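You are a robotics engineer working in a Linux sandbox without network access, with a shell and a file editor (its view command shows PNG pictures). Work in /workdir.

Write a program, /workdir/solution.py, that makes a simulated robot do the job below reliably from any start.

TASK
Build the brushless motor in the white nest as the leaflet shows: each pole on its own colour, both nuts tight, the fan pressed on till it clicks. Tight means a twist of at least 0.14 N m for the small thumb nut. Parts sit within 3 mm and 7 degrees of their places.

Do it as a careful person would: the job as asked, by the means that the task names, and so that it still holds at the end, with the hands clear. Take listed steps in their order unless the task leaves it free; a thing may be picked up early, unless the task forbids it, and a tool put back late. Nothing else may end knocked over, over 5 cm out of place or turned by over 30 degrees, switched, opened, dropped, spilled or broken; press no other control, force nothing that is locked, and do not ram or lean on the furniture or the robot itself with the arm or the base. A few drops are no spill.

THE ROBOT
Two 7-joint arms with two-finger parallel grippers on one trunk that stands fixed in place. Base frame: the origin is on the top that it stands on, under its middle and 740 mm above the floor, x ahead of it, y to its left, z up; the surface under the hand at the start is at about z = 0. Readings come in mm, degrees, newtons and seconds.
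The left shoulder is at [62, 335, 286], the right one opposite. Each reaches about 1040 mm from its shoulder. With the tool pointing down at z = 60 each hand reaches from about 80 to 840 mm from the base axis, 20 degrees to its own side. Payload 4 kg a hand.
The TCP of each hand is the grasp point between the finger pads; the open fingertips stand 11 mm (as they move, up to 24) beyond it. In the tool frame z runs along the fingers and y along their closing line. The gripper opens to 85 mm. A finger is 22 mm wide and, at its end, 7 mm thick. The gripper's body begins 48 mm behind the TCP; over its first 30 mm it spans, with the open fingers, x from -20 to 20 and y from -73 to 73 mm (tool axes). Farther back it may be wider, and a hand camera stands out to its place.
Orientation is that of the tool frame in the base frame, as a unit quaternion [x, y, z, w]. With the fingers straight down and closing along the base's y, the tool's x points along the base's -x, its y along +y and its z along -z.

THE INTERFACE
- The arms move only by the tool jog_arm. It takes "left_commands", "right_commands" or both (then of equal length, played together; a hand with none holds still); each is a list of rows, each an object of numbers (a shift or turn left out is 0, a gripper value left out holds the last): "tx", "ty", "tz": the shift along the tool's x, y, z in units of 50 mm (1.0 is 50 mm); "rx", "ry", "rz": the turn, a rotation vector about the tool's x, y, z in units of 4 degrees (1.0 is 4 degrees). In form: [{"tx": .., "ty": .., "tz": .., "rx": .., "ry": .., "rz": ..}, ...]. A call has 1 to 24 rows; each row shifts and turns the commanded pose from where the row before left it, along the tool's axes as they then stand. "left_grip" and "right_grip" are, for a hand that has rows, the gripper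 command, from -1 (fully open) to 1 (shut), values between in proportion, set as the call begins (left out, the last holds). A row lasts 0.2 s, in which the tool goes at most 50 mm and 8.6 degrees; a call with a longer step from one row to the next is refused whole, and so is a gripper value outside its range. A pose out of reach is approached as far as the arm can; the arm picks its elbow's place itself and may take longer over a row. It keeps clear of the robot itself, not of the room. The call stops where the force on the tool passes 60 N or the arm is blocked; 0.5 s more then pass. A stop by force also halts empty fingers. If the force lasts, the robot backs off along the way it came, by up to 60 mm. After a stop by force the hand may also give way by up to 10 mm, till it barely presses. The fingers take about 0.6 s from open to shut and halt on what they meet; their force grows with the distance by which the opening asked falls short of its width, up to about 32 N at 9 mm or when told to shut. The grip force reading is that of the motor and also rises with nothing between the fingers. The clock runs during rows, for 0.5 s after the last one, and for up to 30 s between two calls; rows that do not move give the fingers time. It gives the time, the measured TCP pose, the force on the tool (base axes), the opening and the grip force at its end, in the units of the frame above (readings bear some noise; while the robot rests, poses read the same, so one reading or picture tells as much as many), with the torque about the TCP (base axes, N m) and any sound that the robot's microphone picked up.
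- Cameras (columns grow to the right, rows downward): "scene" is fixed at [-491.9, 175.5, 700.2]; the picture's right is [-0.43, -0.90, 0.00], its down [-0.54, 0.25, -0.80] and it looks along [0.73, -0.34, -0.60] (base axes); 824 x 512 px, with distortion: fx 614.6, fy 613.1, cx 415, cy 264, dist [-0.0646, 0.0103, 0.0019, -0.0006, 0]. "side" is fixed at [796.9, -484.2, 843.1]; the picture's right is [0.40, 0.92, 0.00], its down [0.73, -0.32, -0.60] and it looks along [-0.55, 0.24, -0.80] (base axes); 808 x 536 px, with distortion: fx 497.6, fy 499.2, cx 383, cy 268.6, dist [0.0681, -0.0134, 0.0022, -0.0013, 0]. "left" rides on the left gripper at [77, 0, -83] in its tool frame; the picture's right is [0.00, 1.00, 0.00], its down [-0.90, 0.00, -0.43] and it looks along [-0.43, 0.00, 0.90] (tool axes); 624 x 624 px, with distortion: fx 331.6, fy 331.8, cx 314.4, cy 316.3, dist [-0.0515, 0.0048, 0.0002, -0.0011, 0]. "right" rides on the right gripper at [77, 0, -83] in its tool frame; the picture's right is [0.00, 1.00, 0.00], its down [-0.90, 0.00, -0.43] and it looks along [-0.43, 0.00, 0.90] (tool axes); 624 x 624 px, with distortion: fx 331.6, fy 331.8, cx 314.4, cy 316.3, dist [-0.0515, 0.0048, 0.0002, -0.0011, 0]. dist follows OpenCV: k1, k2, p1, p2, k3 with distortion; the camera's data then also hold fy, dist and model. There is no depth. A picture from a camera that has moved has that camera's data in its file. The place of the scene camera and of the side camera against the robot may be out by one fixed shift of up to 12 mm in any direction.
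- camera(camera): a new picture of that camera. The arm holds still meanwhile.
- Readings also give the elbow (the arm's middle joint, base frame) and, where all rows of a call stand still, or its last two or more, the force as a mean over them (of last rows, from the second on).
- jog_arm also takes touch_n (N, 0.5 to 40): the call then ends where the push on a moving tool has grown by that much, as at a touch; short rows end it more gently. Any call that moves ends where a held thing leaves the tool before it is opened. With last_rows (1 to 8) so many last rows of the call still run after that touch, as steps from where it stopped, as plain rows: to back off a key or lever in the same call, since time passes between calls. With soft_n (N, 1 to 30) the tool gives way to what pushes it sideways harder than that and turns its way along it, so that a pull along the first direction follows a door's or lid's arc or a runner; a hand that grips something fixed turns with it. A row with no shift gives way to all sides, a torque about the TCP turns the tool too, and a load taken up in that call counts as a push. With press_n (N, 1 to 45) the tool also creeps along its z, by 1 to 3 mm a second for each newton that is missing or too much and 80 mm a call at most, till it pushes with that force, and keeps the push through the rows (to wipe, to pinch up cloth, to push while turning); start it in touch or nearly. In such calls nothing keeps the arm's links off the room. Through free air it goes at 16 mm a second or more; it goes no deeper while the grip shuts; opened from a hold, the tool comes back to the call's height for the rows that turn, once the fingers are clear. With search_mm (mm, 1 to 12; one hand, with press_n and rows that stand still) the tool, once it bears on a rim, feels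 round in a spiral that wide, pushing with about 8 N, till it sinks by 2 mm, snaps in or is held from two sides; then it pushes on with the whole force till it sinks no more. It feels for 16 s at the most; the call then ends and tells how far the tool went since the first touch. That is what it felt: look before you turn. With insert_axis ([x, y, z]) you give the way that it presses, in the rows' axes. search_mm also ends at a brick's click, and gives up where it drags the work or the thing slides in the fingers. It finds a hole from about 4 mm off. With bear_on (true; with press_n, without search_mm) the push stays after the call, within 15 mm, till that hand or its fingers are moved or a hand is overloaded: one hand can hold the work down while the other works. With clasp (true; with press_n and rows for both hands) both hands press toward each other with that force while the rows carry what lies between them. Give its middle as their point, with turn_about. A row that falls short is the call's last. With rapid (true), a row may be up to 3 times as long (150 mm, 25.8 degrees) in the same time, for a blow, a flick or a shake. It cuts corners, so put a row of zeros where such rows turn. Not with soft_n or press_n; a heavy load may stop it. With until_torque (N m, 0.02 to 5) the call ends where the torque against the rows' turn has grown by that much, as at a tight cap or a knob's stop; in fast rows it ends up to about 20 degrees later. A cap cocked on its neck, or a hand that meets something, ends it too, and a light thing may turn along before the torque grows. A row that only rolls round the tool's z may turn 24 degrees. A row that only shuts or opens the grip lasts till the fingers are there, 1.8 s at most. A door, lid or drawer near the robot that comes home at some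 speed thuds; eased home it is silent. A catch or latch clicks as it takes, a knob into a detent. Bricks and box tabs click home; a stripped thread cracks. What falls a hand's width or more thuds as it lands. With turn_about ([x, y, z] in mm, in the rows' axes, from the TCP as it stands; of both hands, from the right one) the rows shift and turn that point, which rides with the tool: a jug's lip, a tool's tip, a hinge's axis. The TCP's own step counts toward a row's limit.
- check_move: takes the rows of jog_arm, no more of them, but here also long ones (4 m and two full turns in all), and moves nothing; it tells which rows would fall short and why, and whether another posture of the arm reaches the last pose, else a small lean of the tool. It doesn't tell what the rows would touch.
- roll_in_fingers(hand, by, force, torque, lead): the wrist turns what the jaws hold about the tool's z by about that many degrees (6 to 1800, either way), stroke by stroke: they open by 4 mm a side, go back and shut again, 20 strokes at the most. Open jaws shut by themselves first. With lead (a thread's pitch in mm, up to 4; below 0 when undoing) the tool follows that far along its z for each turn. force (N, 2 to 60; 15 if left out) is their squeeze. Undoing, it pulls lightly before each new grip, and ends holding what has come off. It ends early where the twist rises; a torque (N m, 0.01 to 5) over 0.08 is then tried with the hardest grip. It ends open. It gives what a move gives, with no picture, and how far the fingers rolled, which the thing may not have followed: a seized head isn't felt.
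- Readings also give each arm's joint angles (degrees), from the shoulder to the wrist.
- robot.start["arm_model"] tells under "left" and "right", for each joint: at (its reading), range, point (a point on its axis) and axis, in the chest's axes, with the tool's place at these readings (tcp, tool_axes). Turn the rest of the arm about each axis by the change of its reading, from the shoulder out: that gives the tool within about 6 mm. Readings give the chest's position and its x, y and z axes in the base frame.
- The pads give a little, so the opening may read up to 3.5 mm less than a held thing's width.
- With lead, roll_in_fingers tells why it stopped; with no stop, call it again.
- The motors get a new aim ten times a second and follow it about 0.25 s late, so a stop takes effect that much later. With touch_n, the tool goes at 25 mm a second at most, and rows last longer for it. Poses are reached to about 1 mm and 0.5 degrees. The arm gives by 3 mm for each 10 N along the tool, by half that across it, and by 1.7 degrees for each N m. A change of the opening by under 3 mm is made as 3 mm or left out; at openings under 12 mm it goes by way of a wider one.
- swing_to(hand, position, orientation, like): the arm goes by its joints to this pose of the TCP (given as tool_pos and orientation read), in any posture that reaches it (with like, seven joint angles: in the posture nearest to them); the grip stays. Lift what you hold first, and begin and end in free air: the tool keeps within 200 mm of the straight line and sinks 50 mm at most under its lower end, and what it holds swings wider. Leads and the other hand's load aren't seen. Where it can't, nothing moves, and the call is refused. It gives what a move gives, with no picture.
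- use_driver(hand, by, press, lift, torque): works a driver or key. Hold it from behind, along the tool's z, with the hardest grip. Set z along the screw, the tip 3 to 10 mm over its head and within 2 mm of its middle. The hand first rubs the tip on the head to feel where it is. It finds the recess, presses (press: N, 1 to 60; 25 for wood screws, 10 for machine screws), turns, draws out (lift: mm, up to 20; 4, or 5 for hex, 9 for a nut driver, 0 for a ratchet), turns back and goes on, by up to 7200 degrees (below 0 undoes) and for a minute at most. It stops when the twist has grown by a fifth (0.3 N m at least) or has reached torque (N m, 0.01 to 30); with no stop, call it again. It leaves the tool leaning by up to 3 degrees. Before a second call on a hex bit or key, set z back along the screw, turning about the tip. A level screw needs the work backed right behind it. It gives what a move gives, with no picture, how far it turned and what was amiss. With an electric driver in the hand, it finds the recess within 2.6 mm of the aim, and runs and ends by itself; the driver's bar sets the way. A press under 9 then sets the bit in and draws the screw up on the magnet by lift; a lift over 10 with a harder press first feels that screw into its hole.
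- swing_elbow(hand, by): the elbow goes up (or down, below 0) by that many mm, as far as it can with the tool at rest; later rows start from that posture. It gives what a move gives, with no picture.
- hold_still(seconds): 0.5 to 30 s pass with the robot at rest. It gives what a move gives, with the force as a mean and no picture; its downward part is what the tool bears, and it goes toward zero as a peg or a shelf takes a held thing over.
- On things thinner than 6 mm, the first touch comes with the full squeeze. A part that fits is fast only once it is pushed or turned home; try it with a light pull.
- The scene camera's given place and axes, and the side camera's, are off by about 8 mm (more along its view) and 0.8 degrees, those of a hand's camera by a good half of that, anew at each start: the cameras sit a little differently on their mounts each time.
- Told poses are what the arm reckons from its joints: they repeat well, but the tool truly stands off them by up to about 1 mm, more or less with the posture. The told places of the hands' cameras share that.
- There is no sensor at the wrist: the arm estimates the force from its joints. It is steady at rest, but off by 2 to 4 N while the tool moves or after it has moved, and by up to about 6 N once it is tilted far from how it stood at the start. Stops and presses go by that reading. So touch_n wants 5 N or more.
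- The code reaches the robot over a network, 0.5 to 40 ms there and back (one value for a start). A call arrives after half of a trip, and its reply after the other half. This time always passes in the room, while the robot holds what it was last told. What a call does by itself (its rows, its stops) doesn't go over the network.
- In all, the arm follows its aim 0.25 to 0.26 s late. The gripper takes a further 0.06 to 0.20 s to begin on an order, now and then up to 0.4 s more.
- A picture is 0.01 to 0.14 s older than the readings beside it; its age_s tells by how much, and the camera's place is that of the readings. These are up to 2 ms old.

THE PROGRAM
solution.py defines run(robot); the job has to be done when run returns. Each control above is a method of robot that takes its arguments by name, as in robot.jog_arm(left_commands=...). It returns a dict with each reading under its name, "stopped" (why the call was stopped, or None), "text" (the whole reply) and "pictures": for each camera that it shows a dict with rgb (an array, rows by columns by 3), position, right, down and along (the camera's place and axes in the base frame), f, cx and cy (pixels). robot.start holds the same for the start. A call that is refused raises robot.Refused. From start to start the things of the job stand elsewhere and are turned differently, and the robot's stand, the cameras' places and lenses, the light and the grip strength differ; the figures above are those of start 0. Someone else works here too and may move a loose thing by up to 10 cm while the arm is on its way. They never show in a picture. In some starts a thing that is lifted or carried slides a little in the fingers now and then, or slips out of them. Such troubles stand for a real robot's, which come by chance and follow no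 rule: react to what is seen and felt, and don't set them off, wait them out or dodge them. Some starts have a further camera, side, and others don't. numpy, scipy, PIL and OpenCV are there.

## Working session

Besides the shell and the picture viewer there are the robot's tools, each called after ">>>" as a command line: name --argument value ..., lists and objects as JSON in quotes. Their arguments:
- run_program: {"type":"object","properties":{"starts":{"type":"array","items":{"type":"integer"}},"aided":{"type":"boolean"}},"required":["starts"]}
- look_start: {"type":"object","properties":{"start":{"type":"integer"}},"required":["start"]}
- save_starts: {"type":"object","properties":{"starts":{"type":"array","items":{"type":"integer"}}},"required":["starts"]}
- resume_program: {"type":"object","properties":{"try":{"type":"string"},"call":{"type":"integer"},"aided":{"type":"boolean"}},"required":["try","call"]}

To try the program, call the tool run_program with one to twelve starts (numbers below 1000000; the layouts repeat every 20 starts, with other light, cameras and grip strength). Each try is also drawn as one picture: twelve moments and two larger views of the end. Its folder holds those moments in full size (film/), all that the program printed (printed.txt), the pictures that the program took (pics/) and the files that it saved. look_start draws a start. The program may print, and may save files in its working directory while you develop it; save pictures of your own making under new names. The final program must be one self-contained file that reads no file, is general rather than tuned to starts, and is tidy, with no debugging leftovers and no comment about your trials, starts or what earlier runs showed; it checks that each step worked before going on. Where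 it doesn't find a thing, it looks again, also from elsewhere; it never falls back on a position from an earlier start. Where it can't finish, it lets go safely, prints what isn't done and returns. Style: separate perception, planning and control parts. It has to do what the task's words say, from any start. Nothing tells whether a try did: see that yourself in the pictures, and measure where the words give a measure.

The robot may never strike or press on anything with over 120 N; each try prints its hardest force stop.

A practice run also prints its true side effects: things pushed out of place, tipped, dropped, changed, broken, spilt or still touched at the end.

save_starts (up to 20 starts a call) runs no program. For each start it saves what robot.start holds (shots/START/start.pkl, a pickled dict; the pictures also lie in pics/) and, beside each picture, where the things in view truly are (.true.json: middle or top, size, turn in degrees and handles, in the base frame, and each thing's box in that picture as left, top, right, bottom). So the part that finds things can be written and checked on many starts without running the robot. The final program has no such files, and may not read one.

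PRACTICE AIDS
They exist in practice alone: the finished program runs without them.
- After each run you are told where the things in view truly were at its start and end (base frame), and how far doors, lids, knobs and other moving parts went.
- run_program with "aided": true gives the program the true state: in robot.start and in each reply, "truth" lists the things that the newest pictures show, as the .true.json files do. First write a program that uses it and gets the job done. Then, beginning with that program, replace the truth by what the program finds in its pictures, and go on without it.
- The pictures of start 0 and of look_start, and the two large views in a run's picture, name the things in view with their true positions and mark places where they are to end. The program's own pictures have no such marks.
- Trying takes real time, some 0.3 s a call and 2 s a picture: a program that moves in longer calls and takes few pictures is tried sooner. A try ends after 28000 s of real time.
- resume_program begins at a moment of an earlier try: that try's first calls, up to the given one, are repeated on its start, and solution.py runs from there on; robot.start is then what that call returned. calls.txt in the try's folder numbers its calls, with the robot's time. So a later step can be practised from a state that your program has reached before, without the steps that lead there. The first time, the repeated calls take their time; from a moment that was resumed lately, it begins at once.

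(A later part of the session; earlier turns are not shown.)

>>> run_program --starts '[14]' --aided true

```text
start 14: the program ran to its end; ended at 68 s after 41 calls; force stops 0; side effects: none; picture: runs/008_start14/film.png
truly, at the start (base frame, mm): front flange middle [375.0, 300.0, 36.0], turned -21.0 degrees; red stator pole middle [313.0, -338.0, 18.0], turned 81.0 degrees; yellow stator pole middle [420.0, 32.0, 18.0], turned -75.0 degrees; blue stator pole middle [277.0, -284.0, 18.0], turned 29.0 degrees; red stator pole middle [439.0, -225.0, 18.0], turned -102.0 degrees; yellow stator pole middle [247.0, -109.0, 6.0], turned 5.0 degrees; blue stator pole middle [404.0, -129.0, 18.0], turned -155.0 degrees; magnet rotor middle [395.0, 175.0, 56.0], turned -90.0 degrees; connection ring middle [190.0, 93.0, 6.0], turned -4.0 degrees; stator housing middle [365.0, 456.0, 24.0], turned -3.0 degrees; rear bearing middle [314.0, 181.0, 4.0], turned 28.0 degrees; rear flange middle [188.0, -247.0, 5.0], turned 1.0 degrees; small thumb nut middle [189.0, 8.0, 7.0], turned 4.0 degrees; small thumb nut middle [216.0, -82.0, 7.0], turned 51.0 degrees; cooling fan middle [208.0, 236.0, 8.0], turned 4.0 degrees; leaflet middle [638.0, 73.0, 133.0], turned -77.0 degrees
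truly, at the end (base frame, mm): front flange middle [300.0, 50.0, 68.0], turned -90.0 degrees; red stator pole middle [313.0, -338.0, 18.0], turned 81.0 degrees; yellow stator pole middle [420.0, 32.0, 18.0], turned -75.0 degrees; blue stator pole middle [277.0, -284.0, 18.0], turned 29.0 degrees; red stator pole middle [439.0, -225.0, 18.0], turned -102.0 degrees; yellow stator pole middle [247.0, -109.0, 6.0], turned 5.0 degrees; blue stator pole middle [404.0, -129.0, 18.0], turned -155.0 degrees; magnet rotor middle [395.0, 175.0, 56.0], turned -90.0 degrees; connection ring middle [190.0, 93.0, 6.0], turned -4.0 degrees; stator housing middle [365.0, 456.0, 24.0], turned -3.0 degrees; rear bearing middle [314.0, 181.0, 4.0], turned 28.0 degrees; rear flange middle [188.0, -247.0, 5.0], turned 1.0 degrees; small thumb nut middle [189.0, 8.0, 7.0], turned 4.0 degrees; small thumb nut middle [216.0, -82.0, 7.0], turned 51.0 degrees; cooling fan middle [208.0, 236.0, 8.0], turned 4.0 degrees; leaflet middle [638.0, 73.0, 133.0], turned -77.0 degrees
```

```bash
cd /workdir; cat runs/008*/log.txt; cp runs/008*/dbg.png tmp/a.png
```

```text
left [300.    50.63   0.  ] yaw 90.0 tilt 0.00 1.0 [-0.31  3.31  3.09] [-0.03 -0.2   0.22]
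swing err [-0.4 -0.4 -0.3]
14 [0, 0, 0] ok aim [375. 300. 150.] err [-0.3 -0.5 -0.3] F [ 0.3 -2.4  0.4] w 85.3 t 42.4
15 [0.3, 0, 0] ok aim [375.3 300.  150. ] err [-0.6 -0.5 -0.3] F [ 0.3 -2.4  0.3] w 85.3 t 43.1
16 [0.3, 0, 0] ok aim [375.6 300.  150. ] err [ 0.  -0.3 -0.2] F [-0.2 -1.1  0.1] w 85.3 t 43.8
17 [0.3, 0, 0] ok aim [375.9 300.  150. ] err [-0.4 -0.2 -0.3] F [-0.2 -1.1  0.1] w 85.3 t 44.5
18 [0, 0.3, 0] ok aim [375.9 300.3 150. ] err [-0.2  0.2 -0.4] F [-0.2 -0.6 -0.7] w 85.3 t 45.3
19 [0, 0.3, 0] ok aim [375.9 300.6 150. ] err [-0.2 -0.3 -0.4] F [-0.2 -0.6 -0.8] w 85.3 t 46.0
20 [-0.5, -0.5, 0] ok aim [375.4 300.1 150. ] err [ 0.3  0.3 -0.4] F [-0.2 -0.6 -0.7] w 85.3 t 46.7
21 [0, 0, -5] ok aim [375.4 300.1 145. ] err [-0.2  0.4 -0.2] F [ 0.4 -0.6  0.8] w 85.3 t 47.4
22 [0, 0, -5] ok aim [375.4 300.1 140. ] err [-0.1  0.5  0. ] F [0.4 1.3 0.8] w 85.3 t 48.2
23 [0, 0, 5] ok aim [375.4 300.1 145. ] err [ 0.1  0.5 -0.3] F [-0.6  0.6 -0.9] w 85.3 t 48.9
24  ok aim [303.11 327.59 110.  ] err [-0.11 -0.19 -0.5 ] F [ 1.4 -1.7 -0.4] w 85.3 t 50.0
flange [374.59 300.59   0.  ] yaw -20.8 tilt 0.00 0.5359281437125748
26  ok aim [374.59 300.59 110.  ] err [ 0.91 -0.59 -0.2 ] F [-0.8 -0.7  1.7] w 85.3 t 51.2
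28  ok aim [374.59 300.59  20.94] err [-0.09  0.01 -0.94] F [ 0.1 -1.2  0.1] w 70.3 t 53.5
29  ok aim [374.59 300.59  20.94] err [-0.59 -0.09  0.16] F [-0.5 -0.6  0.5] w 70.3 t 54.2
grip 56.1 [-0.39 -0.09  0.26] [-0.6 -0.7  0. ]
31  ok aim [374.59 300.59  50.94] err [ 0.41 -0.49  0.26] F [-0.5 -0.4 -1.5] w 56.1 t 56.5
held [-0.25  0.19 21.2 ] [ 0.34 -0.19 21.2 ] 0.6101083032490975
33  ok aim [374.59 300.59 150.  ] err [-0.49  0.01  1.  ] F [ 0.2 -0.7 -1.5] w 56.1 t 57.9
35  ok aim [299.77  50.97  65.2 ] err [-0.37  0.13 -0.4 ] F [0.6 0.6 0. ] w 56.1 t 61.8
held [-0.26  0.19 21.2 ] [ 0.34 -0.19 21.2 ] 0.604982206405694
37 seat stopped in row 11 (left hand): the force on the tool changed aim [299.77  50.97  49.2 ] err [ 0.03 -0.27  3.9 ] F [ 0.5 -0.1  1.3] w 56.1 t 64.6
[ 0.03 -0.27 -0.1 ]
39  ok aim [299.77  50.97 143.2 ] err [0.03 0.03 0.2 ] F [ 0.4 -1.1 -0.6] w 69.9 t 66.9
40  ok aim [299.83 127.97 143.2 ] err [-0.03  1.13  0.3 ] F [ 0.4 -1.2  0.2] w 69.9 t 68.0
seated [299.58  50.49  32.  ] yaw -89.7 tilt 0.00 0.5075528700906344 [([300.0, 50.0, 68.0], -90.0, 0)]
calls 41
```

View /workdir/tmp/a.png

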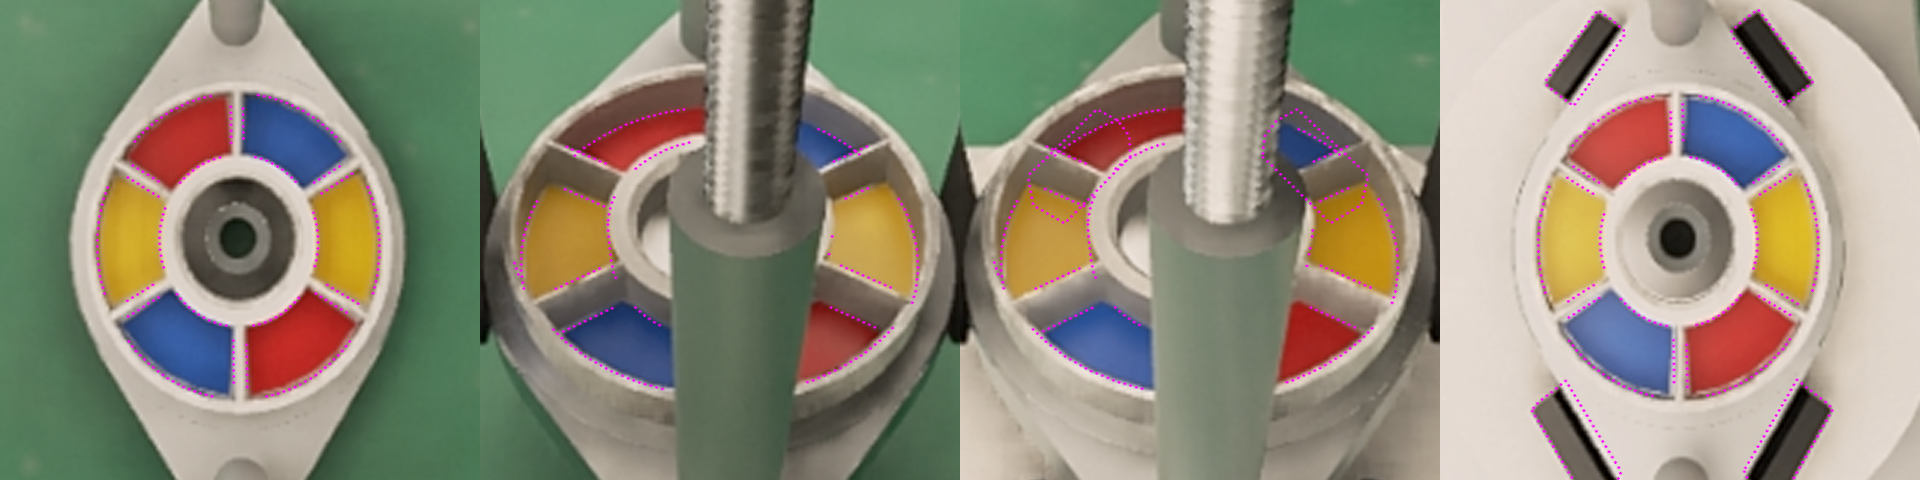

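```bash
cd /workdir && ls && wc -l src/*.py dev/*.py solution.py
```

```text
dev
pics
runs
shots
solution.py
src
start0
tmp
  116 src/a_base.py
  245 src/b_vision.py
   68 src/c_models.py
   43 src/d_plan.py
   61 src/e_control.py
    5 dev/build.py
   39 dev/c1.py
   21 dev/c2.py
   20 dev/c3.py
   14 dev/c4.py
   18 dev/c5.py
  531 dev/core.py
   38 dev/dbg.py
   22 dev/show.py
  131 dev/vis.py
   92 dev/xlib.py
   45 solution.py
 1509 total
```

```bash
cd /workdir && cat src/a_base.py src/b_vision.py
```

```text
"""Builds the brushless motor in the white nest, step by step as the leaflet shows.

The file has five parts: geometry, perception, planning, control and the job itself.
Lengths are in mm and angles in degrees; places are in the robot's base frame.
"""
import itertools

import cv2
import numpy as np
from scipy.spatial.transform import Rotation

# ======================================================================================
# Geometry: poses and simple shapes
# ======================================================================================

UP = np.array([0.0, 0.0, 1.0])


def vec(*values):
    return np.array(values, float)


def norm(v):
    return np.linalg.norm(v, axis=-1)


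def wrap(angle, period=360.0):
    return (angle + period / 2) % period - period / 2


def bearing_of(v):
    return float(np.degrees(np.arctan2(v[1], v[0])))


def heading(angle):
    return vec(np.cos(np.radians(angle)), np.sin(np.radians(angle)), 0)


def rot(x=0.0, y=0.0, z=0.0):
    """The matrix of a rotation vector."""
    return cv2.Rodrigues(np.radians(vec(x, y, z)))[0]


def rotvec(matrix):
    return Rotation.from_matrix(matrix).as_rotvec(degrees=True)


def squared_up(matrix):
    """The rotation nearest to a matrix of rounded numbers."""
    u, _, vt = np.linalg.svd(matrix)
    return u @ vt


class Pose:
    """A place and an orientation; `a @ b` chains poses, `a @ points` moves points."""

    def __init__(self, p=(0, 0, 0), R=None):
        self.p = np.array(p, float)
        self.R = np.eye(3) if R is None else R

    def __matmul__(self, other):
        if isinstance(other, Pose):
            return Pose(self @ other.p, self.R @ other.R)
        return np.asarray(other, float) @ self.R.T + self.p

    @property
    def inv(self):
        return Pose(-self.R.T @ self.p, self.R.T)

    @property
    def yaw(self):
        return bearing_of(self.R[:, 1]) - 90

    @property
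    def tilt(self):
        return float(np.degrees(np.arccos(np.clip(self.R[2, 2], -1, 1))))

    def shifted(self, v):
        return Pose(self.p + v, self.R)

    def raised(self, dz):
        return self.shifted(dz * UP)

    def at_height(self, z):
        return self.raised(z - self.p[2])

    def turned(self, R, about):
        return Pose(about + R @ (self.p - about), R @ self.R)


def upright(p, yaw=0.0):
    return Pose(p, rot(z=yaw))


def pointing_down(p, yaw, pitch=0.0):
    """A tool pose. The hand camera looks towards `yaw`; a positive pitch lifts the camera."""
    return Pose(p, rot(z=yaw) @ rot(y=pitch) @ np.diag([-1.0, 1.0, -1.0]))


def circle(r, z, x=0.0, n=48):
    a = np.arange(n) * 2 * np.pi / n
    return np.c_[x + r * np.cos(a), r * np.sin(a), np.full(n, float(z))]


def cylinder(r, z0, z1, x=0.0, n=48):
    return np.r_[circle(r, z0, x, n), circle(r, z1, x, n)]


def prism(outline, z0, z1):
    return np.array([(x, y, z) for z in (z0, z1) for x, y in outline], float)


def box(x0, x1, y0, y1, z0, z1):
    return prism(list(itertools.product((x0, x1), (y0, y1))), z0, z1)


# ======================================================================================
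# Perception: cameras and the fitting of outlines
# ======================================================================================

PAD_HALF_WIDTH, PAD_THICKNESS = 11.0, 7.0


def fingertip(opening):
    """How far the fingertips stand beyond the TCP at this opening."""
    return float(np.interp(opening, (0, 12, 21, 32, 43, 54, 64, 75, 85),
                           (23.8, 24.1, 24.0, 23.2, 22.0, 20.2, 17.9, 14.6, 10.8)))


def finger_solids(opening):
    """Convex pieces that cover the gripper as its own camera sees it, in the tool frame."""
    tip, half = fingertip(opening), opening / 2
    solids = [box(-22, 22, -45, 45, -100, -46)]
    for side in (np.diag([1.0, 1, 1]), np.diag([1.0, -1, 1])):
        pad = np.r_[box(-11, 11, half, half + 7, tip - 39, tip - 3.5), box(-7, 7, half, half + 7, tip, tip)]
        bone = box(-8, 8, half + 6, half + 14, tip - 39, tip - 6)
        links = np.r_[box(-16, 16, half + 4, half + 33, tip - 58, tip - 39), box(-20, 20, 5, 76, -75, -60)]
        solids += [pad @ side, bone @ side, links @ side]
    return solids


class Mount:
    """How a hand camera sits on its tool: as told, and as it truly does."""

    def __init__(self, told):
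        self.told = told
        self.true = told


class View:
    """A picture from a hand camera, with the tool pose and the opening it was taken at."""

    def __init__(self, picture, mount, opening):
        self.rgb = np.asarray(picture["rgb"])
        self.mount, self.opening = mount, opening
        self.tool = camera_pose(picture) @ mount.told.inv
        self.lens = np.array([[picture["f"], 0, picture["cx"]],
                              [0, picture.get("fy", picture["f"]), picture["cy"]], [0, 0, 1]], float)
        self.dist = np.array(picture.get("dist", np.zeros(5)), float)
        self._clear = None

    @property
    def camera(self):
        return self.tool @ self.mount.true

    def project(self, points):
        """Pixels of points; what lies behind or far beside the camera lands outside the picture."""
        c = self.camera.inv @ points
        depth = np.maximum(c[..., 2], 1e-3)
        x, y = np.clip(c[..., 0] / depth, -1.8, 1.8), np.clip(c[..., 1] / depth, -1.8, 1.8)
        k1, k2, p1, p2, k3 = self.dist
        r2 = x * x + y * y
        gain = 1 + r2 * (k1 + r2 * (k2 + r2 * k3))
        x, y = (x * gain + 2 * p1 * x * y + p2 * (r2 + 2 * x * x),
                y * gain + p1 * (r2 + 2 * y * y) + 2 * p2 * x * y)
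        return np.stack([self.lens[0, 0] * x + self.lens[0, 2], self.lens[1, 1] * y + self.lens[1, 2]], -1)

    def on_level(self, pixels, z):
        """Where the lines of sight through these pixels meet the level z."""
        flat = cv2.undistortPoints(np.asarray(pixels, float).reshape(-1, 1, 2), self.lens, self.dist)
        camera = self.camera
        rays = np.c_[flat.reshape(-1, 2), np.ones(len(flat))] @ camera.R.T
        return camera.p + rays * ((z - camera.p[2]) / np.minimum(rays[:, 2], -1e-3))[:, None]

    def covered_by(self, solids, margin):
        """The mask of the pixels within `margin` of the given convex solids."""
        mask = np.zeros(self.rgb.shape[:2], np.uint8)
        for solid in solids:
            hull = cv2.convexHull(np.round(16 * self.project(solid)).astype(np.int32))
            cv2.fillConvexPoly(mask, hull, 1, shift=4)
        return cv2.dilate(mask, disc(margin)) > 0

    @property
    def clear(self):
        """The mask of the pixels that the gripper does not hide."""
        if self._clear is None or self._clear[0] is not self.mount.true:
            margin = 14 if self.mount.true is self.mount.told else 3
            mask = ~self.covered_by([self.tool @ s for s in finger_solids(self.opening)], margin)
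            mask[:3], mask[-3:], mask[:, :3], mask[:, -3:] = False, False, False, False
            self._clear = (self.mount.true, mask)
        return self._clear[1]

    def colours(self, pixels, method=cv2.INTER_LINEAR):
        """The colours at a two-dimensional array of pixels."""
        pixels = pixels.astype(np.float32)
        return cv2.remap(self.rgb.astype(np.float32), pixels[..., 0], pixels[..., 1], method)


def camera_pose(picture):
    return Pose(picture["position"], squared_up(np.c_[picture["right"], picture["down"], picture["along"]]))


def disc(radius):
    return cv2.getStructuringElement(cv2.MORPH_ELLIPSE, (2 * radius + 1, 2 * radius + 1))


def mask_at(mask, pixels):
    col = np.clip(np.round(pixels[..., 0]).astype(int), 0, mask.shape[1] - 1)
    row = np.clip(np.round(pixels[..., 1]).astype(int), 0, mask.shape[0] - 1)
    return mask[row, col]


def tone(*weights):
    """A measure of colour that is a weighted sum of red, green and blue."""
    return lambda rgb: rgb @ np.array(weights, np.float32)


LIGHT, DARK = tone(1 / 3, 1 / 3, 1 / 3), tone(-1 / 3, -1 / 3, -1 / 3)
PALE, NOT_GREEN, WARM = tone(0.7, -0.2, 0.3), tone(0.7, -1.2, 0.5), tone(0.8, -0.8, 0)
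HUES = {"red": tone(0.7, -0.5, -0.2), "yellow": tone(0.5, 0.2, -0.7), "blue": tone(-0.3, -0.5, 0.8)}


def vivid(rgb):
    return rgb.max(-1) - rgb.min(-1)


def dull(rgb):
    return -vivid(rgb)


class Outline:
    """The outline of a convex solid, inside which `measure` is higher than around it.

    `where` picks the stretches to use, from their points and the eye in the part's frame;
    `behind` lists solids of the same part that may hide them.
    """

    def __init__(self, solid, measure, where=None, behind=()):
        self.solid, self.measure, self.where, self.behind = solid, measure, where, list(behind)

    def samples(self, view, pose, step):
        """Points along the outline in the part's frame, and its outward normals in the picture."""
        pixels = view.project(pose @ self.solid)
        first = cv2.convexHull(pixels.astype(np.float32), returnPoints=False)[:, 0]
        second = np.roll(first, -1)
        sides = pixels[second] - pixels[first]
        lengths = np.maximum(norm(sides), 1e-6)
        ends = np.r_[0, np.cumsum(lengths)]
        along = np.arange(step / 2, ends[-1], step)
        k = np.searchsorted(ends, along, "right") - 1
        share = ((along - ends[k]) / lengths[k])[:, None]
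        eye = pose.inv @ view.camera.p
        a, b = self.solid[first[k]], self.solid[second[k]]
        near, far = norm(a - eye)[:, None], norm(b - eye)[:, None]
        points = a + (b - a) * share * near / (share * near + (1 - share) * far)
        normals = np.c_[sides[k, 1], -sides[k, 0]] / lengths[k, None]
        if np.sum((pixels[first[k]] - pixels.mean(0)) * normals) < 0:
            normals = -normals
        keep = np.ones(len(points), bool) if self.where is None else self.where(points, eye)
        if self.behind and keep.any():
            hidden = view.covered_by([pose @ s for s in self.behind], 1)
            keep &= ~mask_at(hidden, view.project(pose @ points))
        return points[keep], normals[keep]


def find_edges(view, pixels, normals, reach, measure):
    """How far along each normal the measure drops most steeply, and whether it clearly does."""
    steps = np.arange(-reach - 1.5, reach + 1.51, 0.5)
    profile = measure(view.colours(pixels[:, None] + steps[None, :, None] * normals[:, None], cv2.INTER_CUBIC))
    drop = profile[:, :-4] + profile[:, 1:-3] - profile[:, 3:-1] - profile[:, 4:]
    steps = steps[2:-2]
    rows = np.arange(len(drop))
    k = np.argmax(drop[:, 1:-1] * np.exp(-0.5 * (steps[1:-1] / reach) ** 2), 1) + 1
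    for _ in range(2):
        k = np.clip(k + (drop[rows, k + 1] > drop[rows, k]) - (drop[rows, k - 1] > drop[rows, k]), 1, len(steps) - 2)
    before, peak, after = drop[rows, k - 1], drop[rows, k], drop[rows, k + 1]
    offsets = steps[k] + 0.25 * (before - after) / np.minimum(before - 2 * peak + after, -1e-3)
    return offsets, (peak > 14) & (peak >= before) & (peak >= after)


def match_outlines(model, pose, view, reach, hiders, step):
    """Model points with their normals, the edges found for them, and how many were sought."""
    usable = view.clear & ~view.covered_by(hiders, 2) if len(hiders) else view.clear
    found, sought = [(np.zeros((0, 3)), np.zeros((0, 2)), np.zeros((0, 2)))], 0
    for outline in model:
        points, normals = outline.samples(view, pose, step)
        pixels = view.project(pose @ points)
        keep = mask_at(usable, pixels)
        if keep.any():
            points, normals, pixels = points[keep], normals[keep], pixels[keep]
            offsets, good = find_edges(view, pixels, normals, reach, outline.measure)
            found.append((points[good], normals[good], (pixels + offsets[:, None] * normals)[good]))
            sought += len(points)
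    return *(np.concatenate(column) for column in zip(*found)), sought


class Fit:
    """A fitted pose, the share of the model's outlines seen there, and their length in pixels."""

    def __init__(self, pose, score, length):
        self.pose, self.score, self.length = pose, score, length


ON_LEVEL = (10, 10, 0, 0, 0, 20)
FREE = (10, 10, 10, 20, 20, 20)


def fit_pose(model, pose, views, freedom=ON_LEVEL, reaches=(6, 4, 2.5, 2), pivot=(0, 0, 0),
             axes=None, hiders=(), mount_freedom=(0,) * 6, step=1.5):
    """Moves a model till its outlines lie on the edges in the views.

    `freedom` tells how far the pose may be off along and about `axes` (the base's if left
    out), turning about `pivot` in the part's frame; `mount_freedom` does so for the camera.
    """
    axes = np.eye(3) if axes is None else axes
    spread = vec(*freedom, *mount_freedom)
    free = spread > 0
    prior = np.diag(1 / spread[free] ** 2)
    moved, score, length = np.zeros(12), 0.0, 0.0
    for reach in reaches:
        centre = pose @ pivot
        slopes, errors, sought = [], [], 0
        for view in views:
            points, normals, edges, count = match_outlines(model, pose, view, reach, hiders, step)
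            points = pose @ points
            pixels = view.project(points)
            g = np.stack([np.sum((view.project(points + 0.01 * e) - pixels) * normals, 1) / 0.01
                          for e in np.eye(3)], 1)
            slopes.append(np.c_[g @ axes, np.radians(np.cross(points - centre, g)) @ axes, -g @ view.tool.R,
                                -np.radians(np.cross(points - view.camera.p, g)) @ view.tool.R])
            errors.append(np.sum((pixels - edges) * normals, 1))
            sought += count
        slope, error = np.concatenate(slopes)[:, free], np.concatenate(errors)
        if len(error) < 8:
            return Fit(pose, 0.0, sought * step)
        change = np.zeros(free.sum())
        for scale in np.maximum(reach * vec(1, 0.6, 0.4, 0.3, 0.2, 0.2), 0.5):
            weight = (1 + ((error + slope @ change) / scale) ** 2) ** -1.5
            change = -np.linalg.solve(slope.T @ (weight[:, None] * slope) + prior,
                                      slope.T @ (weight * error) + prior @ moved[free])
        score, length = float(np.sum(np.abs(error + slope @ change) < 0.9) / sought), sought * step
        delta = np.zeros(12)
        delta[free] = change
        moved += delta
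        pose = pose.turned(rot(*(axes @ delta[3:6])), centre).shifted(axes @ delta[:3])
        if free[6:].any():
            mount = views[0].mount
            mount.true = Pose(mount.true.p + delta[6:9], rot(*delta[9:]) @ mount.true.R)
    return Fit(pose, score, length)
```

```bash
cd /workdir && cat src/c_models.py src/d_plan.py src/e_control.py dev/dbg.py dev/build.py solution.py
```

```text
# ======================================================================================
# Perception: what the parts look like. Each has its origin in the middle of its foot.
# ======================================================================================

NEST_TOP = 32.0
STUD_X = 36.0
POLE_RADIUS = 19.0          # from the motor's axis to the middle of a pole


def nest_model():
    outlines = []
    normal = heading(54.3)[:2]
    along = vec(normal[1], -normal[0])
    section = ((0, 0), (5.9, 0), (5.9, 6), (2, 6), (0, 4.1))
    for mirror in itertools.product((1, -1), repeat=2):
        block = [(*((vec(28.5, 14.6) + out * normal + end * along) * mirror), NEST_TOP + z)
                 for out, z in section for end in (-7.95, 7.95)]
        outlines.append(Outline(np.array(block), DARK))
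    return outlines


def diamond(z0, z1):
    return np.r_[cylinder(28, z0, z1), cylinder(7, z0, z1, STUD_X), cylinder(7, z0, z1, -STUD_X)]


def flange_posts():
    return [solid for x in (STUD_X, -STUD_X) for solid in (cylinder(5, 8, 57, x, 12), cylinder(3, 57, 73, x, 12))]


def front_flange_model():
    floor, rim = 8.2, 14.0

    def in_pocket(points, _):
        return np.abs(wrap(np.degrees(np.arctan2(points[:, 1], points[:, 0])), 60)) > 9

    def wall(sign):
        return lambda points, eye: in_pocket(points, eye) & (sign * np.sum(points * (eye - points) * (1, 1, 0), 1) > 0)

    def mid_rib(points, _):
        return np.abs(norm(points[:, :2]) - 18) < 3.2

    posts = flange_posts()
    outlines = [Outline(cylinder(12.8, floor, rim - 1), dull, in_pocket, posts),
                Outline(circle(23.4, floor), vivid, wall(-1), posts),
                Outline(circle(23.7, rim), vivid, wall(1), posts)]
    for angle in range(0, 360, 60):
        rib = np.r_[box(12, 24, -1.0, 1.0, floor, rim - 1), box(12, 24, -0.4, 0.4, rim, rim)]
        outlines.append(Outline(rib @ rot(z=angle).T, dull, mid_rib, posts))
    return outlines


def wedge(inner, outer, gap, z0, z1):
    end = np.radians(30) - np.arcsin(gap / outer)
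    half = inner * np.tan(np.radians(30)) - gap / np.cos(np.radians(30))
    arc = [(outer * np.cos(a), outer * np.sin(a)) for a in np.linspace(-end, end, 9)]
    return prism(arc + [(inner, half), (inner, -half)], z0, z1) - (POLE_RADIUS, 0, 0)


POLE_CAP = wedge(13, 24.8, 0.35, 32, 36)
POLE_BODY = wedge(13, 24.8, 0.35, 6, 36)
POLE_COLLAR = wedge(13, 24.8, 0.35, 6, 7.6)
POLE_FOOT = wedge(13.5, 23.3, 1.4, 0, 6)


def pole_model(colour):
    return [Outline(POLE_CAP, HUES[colour])]


# ======================================================================================
# Planning: the arms' kinematics
# ======================================================================================

class Kinematics:
    """One arm's joints, from the model that the robot tells at the start."""

    def __init__(self, start, side):
        model = start["arm_model"][side]
        chest = Pose(start["chest position"], squared_up(np.array(start["chest axes"]).T))
        self.sign = 1 if side == "left" else -1
        self.at, self.limits = np.array(model["at"]), np.array(model["range"])
        self.points = chest @ model["point"]
        self.axes = np.array(model["axis"]) @ chest.R.T
        self.axes /= norm(self.axes)[:, None]
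        self.tool = chest @ Pose(model["tcp"], squared_up(np.array(model["tool_axes"]).T))
        self.shoulder = vec(*self.points[0, :2], self.points[1, 2])

    def forward(self, joints):
        """The tool pose, and a point on each joint's axis with that axis."""
        link, points, axes = Pose(), [], []
        for point, axis, turn in zip(self.points, self.axes, joints - self.at):
            points.append(link @ point)
            axes.append(link.R @ axis)
            link = link @ Pose().turned(rot(*(axis * turn)), point)
        return link @ self.tool, np.array(points), np.array(axes)

    def posture(self, tool, swivel=0.0):
        """Joint angles with the elbow on top, or None where the pose is out of reach."""
        azimuth = bearing_of(tool.p - self.shoulder)
        joints = vec(-self.sign * azimuth, 30, swivel, 100, 0, 50, self.sign * (180 + azimuth - tool.yaw))
        for _ in range(40):
            now, points, axes = self.forward(joints)
            error = np.r_[tool.p - now.p, 300 * np.radians(rotvec(tool.R @ now.R.T))]
            if norm(error) < 0.3:
                return wrap(joints)
            slope = np.r_[np.cross(axes, now.p - points).T, 300 * axes.T]
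            slope[:, 2] = 0
            change = np.degrees(slope.T @ np.linalg.solve(slope @ slope.T + 25 * np.eye(6), error))
            joints = joints + change * min(1, 25 / np.abs(change).max())
        return None


# ======================================================================================
# Control: one hand's moves
# ======================================================================================

class Hand:
    """Moves one arm and its gripper, and keeps its latest readings."""

    def __init__(self, robot, side, start):
        self.robot, self.side = robot, side
        self.arm = Kinematics(start, side)
        self.mount = Mount(Pose(vec(77, 0, -83), self.arm.tool.R.T @ camera_pose(start["pictures"][side]).R))
        self.read(start)
        self.aim = self.pose

    def read(self, reply):
        self.pose = Pose(reply[self.side + "_tool_pos"],
                         Rotation.from_quat(reply[self.side + "_orientation"]).as_matrix())
        self.force = np.array(reply[self.side + "_wrist_force"], float)
        self.opening = float(reply[self.side + "_gripper_width"])
        self.joints = np.array(reply[self.side + "_joint angles"], float)
        return reply

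    def look(self):
        view = View(self.robot.camera(camera=self.side)["pictures"][self.side], self.mount, self.opening)
        self.pose = view.tool
        return view

    def swing(self, goal, joints):
        reply = self.read(self.robot.swing_to(hand=self.side, position=goal.p.tolist(), like=joints.tolist(),
                                              orientation=Rotation.from_matrix(goal.R).as_quat().tolist()))
        self.aim = goal
        return reply

    def jog(self, rows, **options):
        if "grip" in options:
            options[self.side + "_grip"] = options.pop("grip")
        return self.read(self.robot.jog_arm(**{self.side + "_commands": rows}, **options))

    def move(self, goal, step=30.0, **options):
        """Goes straight to a pose; tells whether it got there without a stop."""
        start = self.aim
        turn = rotvec(start.R.T @ goal.R)
        count = int(max(1, np.ceil(norm(goal.p - start.p) / step), np.ceil(norm(turn) / 6)))
        rows = []
        for k in range(count):
            shift = (goal.p - start.p) @ start.R @ rot(*(turn * k / count)) / count
            rows.append(dict(zip(("tx", "ty", "tz", "rx", "ry", "rz"), np.r_[shift / 50, turn / count / 4].tolist())))
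        for first in range(0, count, 24):
            self.last = self.jog(rows[first:first + 24], **options)
            if self.last["stopped"]:
                way = goal.p - start.p
                share = np.clip((self.pose.p - start.p) @ way / max(way @ way, 1e-9), 0, 1)
                self.aim = Pose(start.p + share * way, start.R @ rot(*(share * turn)))
                return False
        self.aim = goal
        return True

    def set_opening(self, opening):
        self.last = self.jog([{}], grip=float(np.clip(1 - opening / 42.5, -1, 1)))


from core import *
import pickle, glob, os
np.set_printoptions(precision=2, suppress=True, linewidth=200)
def log(*a):
    with open('log.txt', 'a') as f: print(*a, file=f)
def fmt(P): return f"{P.p} yaw {wrap(P.yaw):.1f} tilt {min(P.tilt,180-P.tilt):.2f}"
def draw(v, items, centre=None, size=160, sc=3, g=0.75, label=''):
    """items: [(model, pose)]"""
    c = items[0][1] @ [0, 0, 10] if centre is None else np.array(centre, float)
    u = np.round(v.project(c) - size // 2).astype(int)
    im = cv2.warpAffine(v.rgb, np.array([[sc, 0, -sc * u[0]], [0, sc, -sc * u[1]]], float), (int(size * sc),) * 2, flags=cv2.INTER_CUBIC)
    im = (255 * (im / 255.) ** g).astype(np.uint8)
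    for model, pose in items:
        for o in model:
            P, n = o.samples(v, pose, 2.0); px = v.project(pose @ P); ok = mask_at(v.clear, px)
            for p in (px[ok] - u) * sc: cv2.circle(im, tuple(np.round(p * 16).astype(int)), 12, (255, 0, 255), -1, cv2.LINE_AA, 4)
    im = np.ascontiguousarray(im[::-1, ::-1])
    cv2.putText(im, label, (3, 14), 0, 0.5, (255, 255, 0), 1)
    return im
def tile(ims, cols):
    h = max(i.shape[0] for i in ims); w = max(i.shape[1] for i in ims)
    ims = [cv2.copyMakeBorder(i, 0, h - i.shape[0], 0, w - i.shape[1], 0) for i in ims]
    while len(ims) % cols: ims.append(np.zeros_like(ims[0]))
    return np.vstack([np.hstack(ims[i:i + cols]) for i in range(0, len(ims), cols)])
def save(ims, cols, name='/workdir/tmp/a.png'): cv2.imwrite(name, tile(list(ims), min(cols, len(ims)))[..., ::-1])
def rundir(run): return sorted(glob.glob(f'/workdir/runs/{run}*'))[0]
class Counter:
    """wraps the robot: counts calls"""
    def __init__(s, robot, n=0): s.r, s.n, s.start, s.Refused, s.truth = robot, n, robot.start, robot.Refused, robot.start.get('truth')
    def __getattr__(s, name):
        f = getattr(s.r, name)
        def call(**k):
            s.n += 1
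            r = f(**k)
            if r.get('truth'): s.truth = r['truth']
            return r
        return call
    def tr(s, name): return [(t['centre'], t['yaw'], t['tilt']) for t in s.truth if name in t['name']]
import glob, sys
src = ''.join(open(f).read() for f in sorted(glob.glob('/workdir/src/*.py')))
open('/workdir/dev/core.py', 'w').write(src.rstrip() + '\n')
if len(sys.argv) > 1 and sys.argv[1] == 'final':
    open('/workdir/solution.py', 'w').write(src.rstrip() + '\n')
import sys
sys.path.insert(0, '/workdir/dev')
from dbg import *
def run(robot):
    robot = Counter(robot)
    H = {s: Hand(robot, s, robot.start) for s in ('left', 'right')}
    ims = []; shots = []
    def sw(h, P): h.swing(P, h.arm.posture(P))
    def mv(h, P, tag='', **k):
        ok = h.move(P, **k); log(robot.n, tag, 'ok' if ok else h.last['stopped'][:60], 'aim', P.p, 'err', h.pose.p - P.p, 'F', h.force, 'w', h.opening, 't', h.last['time_s']); return ok
    sw(H['right'], pointing_down([200, -600, 300], 120))
    nests = {}
    for s in ('left',):
        h = H[s]; c = vec(300, 50, 0)
        sw(h, pointing_down(c + [0, 0, 250], 180))
        V = []
        for d, z, yaw in ((0, 130, 90), (0, 90, 180), (50, 150, 180), (-50, 150, 180), (0, 130, 250)):
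            sw(h, pointing_down(c + [0, d, z], yaw)); V.append(h.look())
        f = fit_pose(nest_model(), upright(c, 90), V, reaches=(14, 10, 7, 5, 3, 2, 2), mount_freedom=(4, 4, 4, .5, .5, .5))
        log(s, fmt(f.pose), f.score, h.mount.true.p - h.mount.told.p, rotvec(h.mount.true.R @ h.mount.told.R.T)); nests[s] = f.pose
    h = H['left']; nest = nests['left']
    # fine positioning
    P = pointing_down([375, 300, 150], 159); sw(h, P); log('swing err', h.pose.p - P.p)
    for d in ([0,0,0], [.3, 0, 0], [.3, 0, 0], [.3, 0, 0], [0, .3, 0], [0, .3, 0], [-.5, -.5, 0], [0, 0, -5], [0, 0, -5], [0, 0, 5]):
        P = P.shifted(vec(*d)); mv(h, P, f'{d}')
    P = pointing_down(vec(375, 300, 110) + 77 * heading(159), 159); mv(h, P); v = h.look(); shots.append(v)
    f = fit_pose(front_flange_model(), upright([375, 300, 0], -21), [v]); log('flange', fmt(f.pose), f.score); ims.append(draw(v, [(front_flange_model(), f.pose)]))
    G = pointing_down(f.pose.p + [0, 0, fingertip(56) + 1.2], f.pose.yaw + 180)
    mv(h, G.at_height(110)); h.set_opening(70); mv(h, G); mv(h, G)
    h.set_opening(0); log('grip', h.opening, h.pose.p - G.p, h.force)
    held = h.pose.inv @ f.pose
    mv(h, G.raised(30)); v = h.look(); shots.append(v)
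    f = fit_pose(front_flange_model(), v.tool @ held, [v]); log('held', (v.tool.inv @ f.pose).p, held.p, f.score); ims.append(draw(v, [(front_flange_model(), f.pose)]))
    mv(h, G.at_height(150))
    T = pointing_down(nest.p + [0, 0, 150], nest.yaw); sw(h, T)
    T = upright(nest.p + [0, 0, NEST_TOP], nest.yaw + 180) @ held.inv
    T = pointing_down(T.p, T.yaw)
    mv(h, T.raised(12)); v = h.look(); shots.append(v)
    f = fit_pose(front_flange_model(), v.tool @ held, [v]); log('held', (v.tool.inv @ f.pose).p, held.p, f.score); ims.append(draw(v, [(front_flange_model(), f.pose), (nest_model(), nest)]))
    mv(h, T.raised(-4), 'seat', step=1.5, touch_n=8); log(h.pose.p - T.p)
    h.set_opening(70); mv(h, T.raised(90)); mv(h, T.raised(90).shifted(77 * heading(T.yaw)))
    v = h.look(); shots.append(v)
    f = fit_pose(front_flange_model(), upright(nest.p + [0, 0, NEST_TOP], nest.yaw + 180), [v]); log('seated', fmt(f.pose), f.score, robot.tr('front')); ims.append(draw(v, [(front_flange_model(), f.pose), (nest_model(), nest)]))
    save(ims, 4, 'dbg.png'); log('calls', robot.n)
    pickle.dump(dict(shots=shots, mount={s: H[s].mount for s in H}, nests=nests, flange=f.pose), open('state.pkl', 'wb'))
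```

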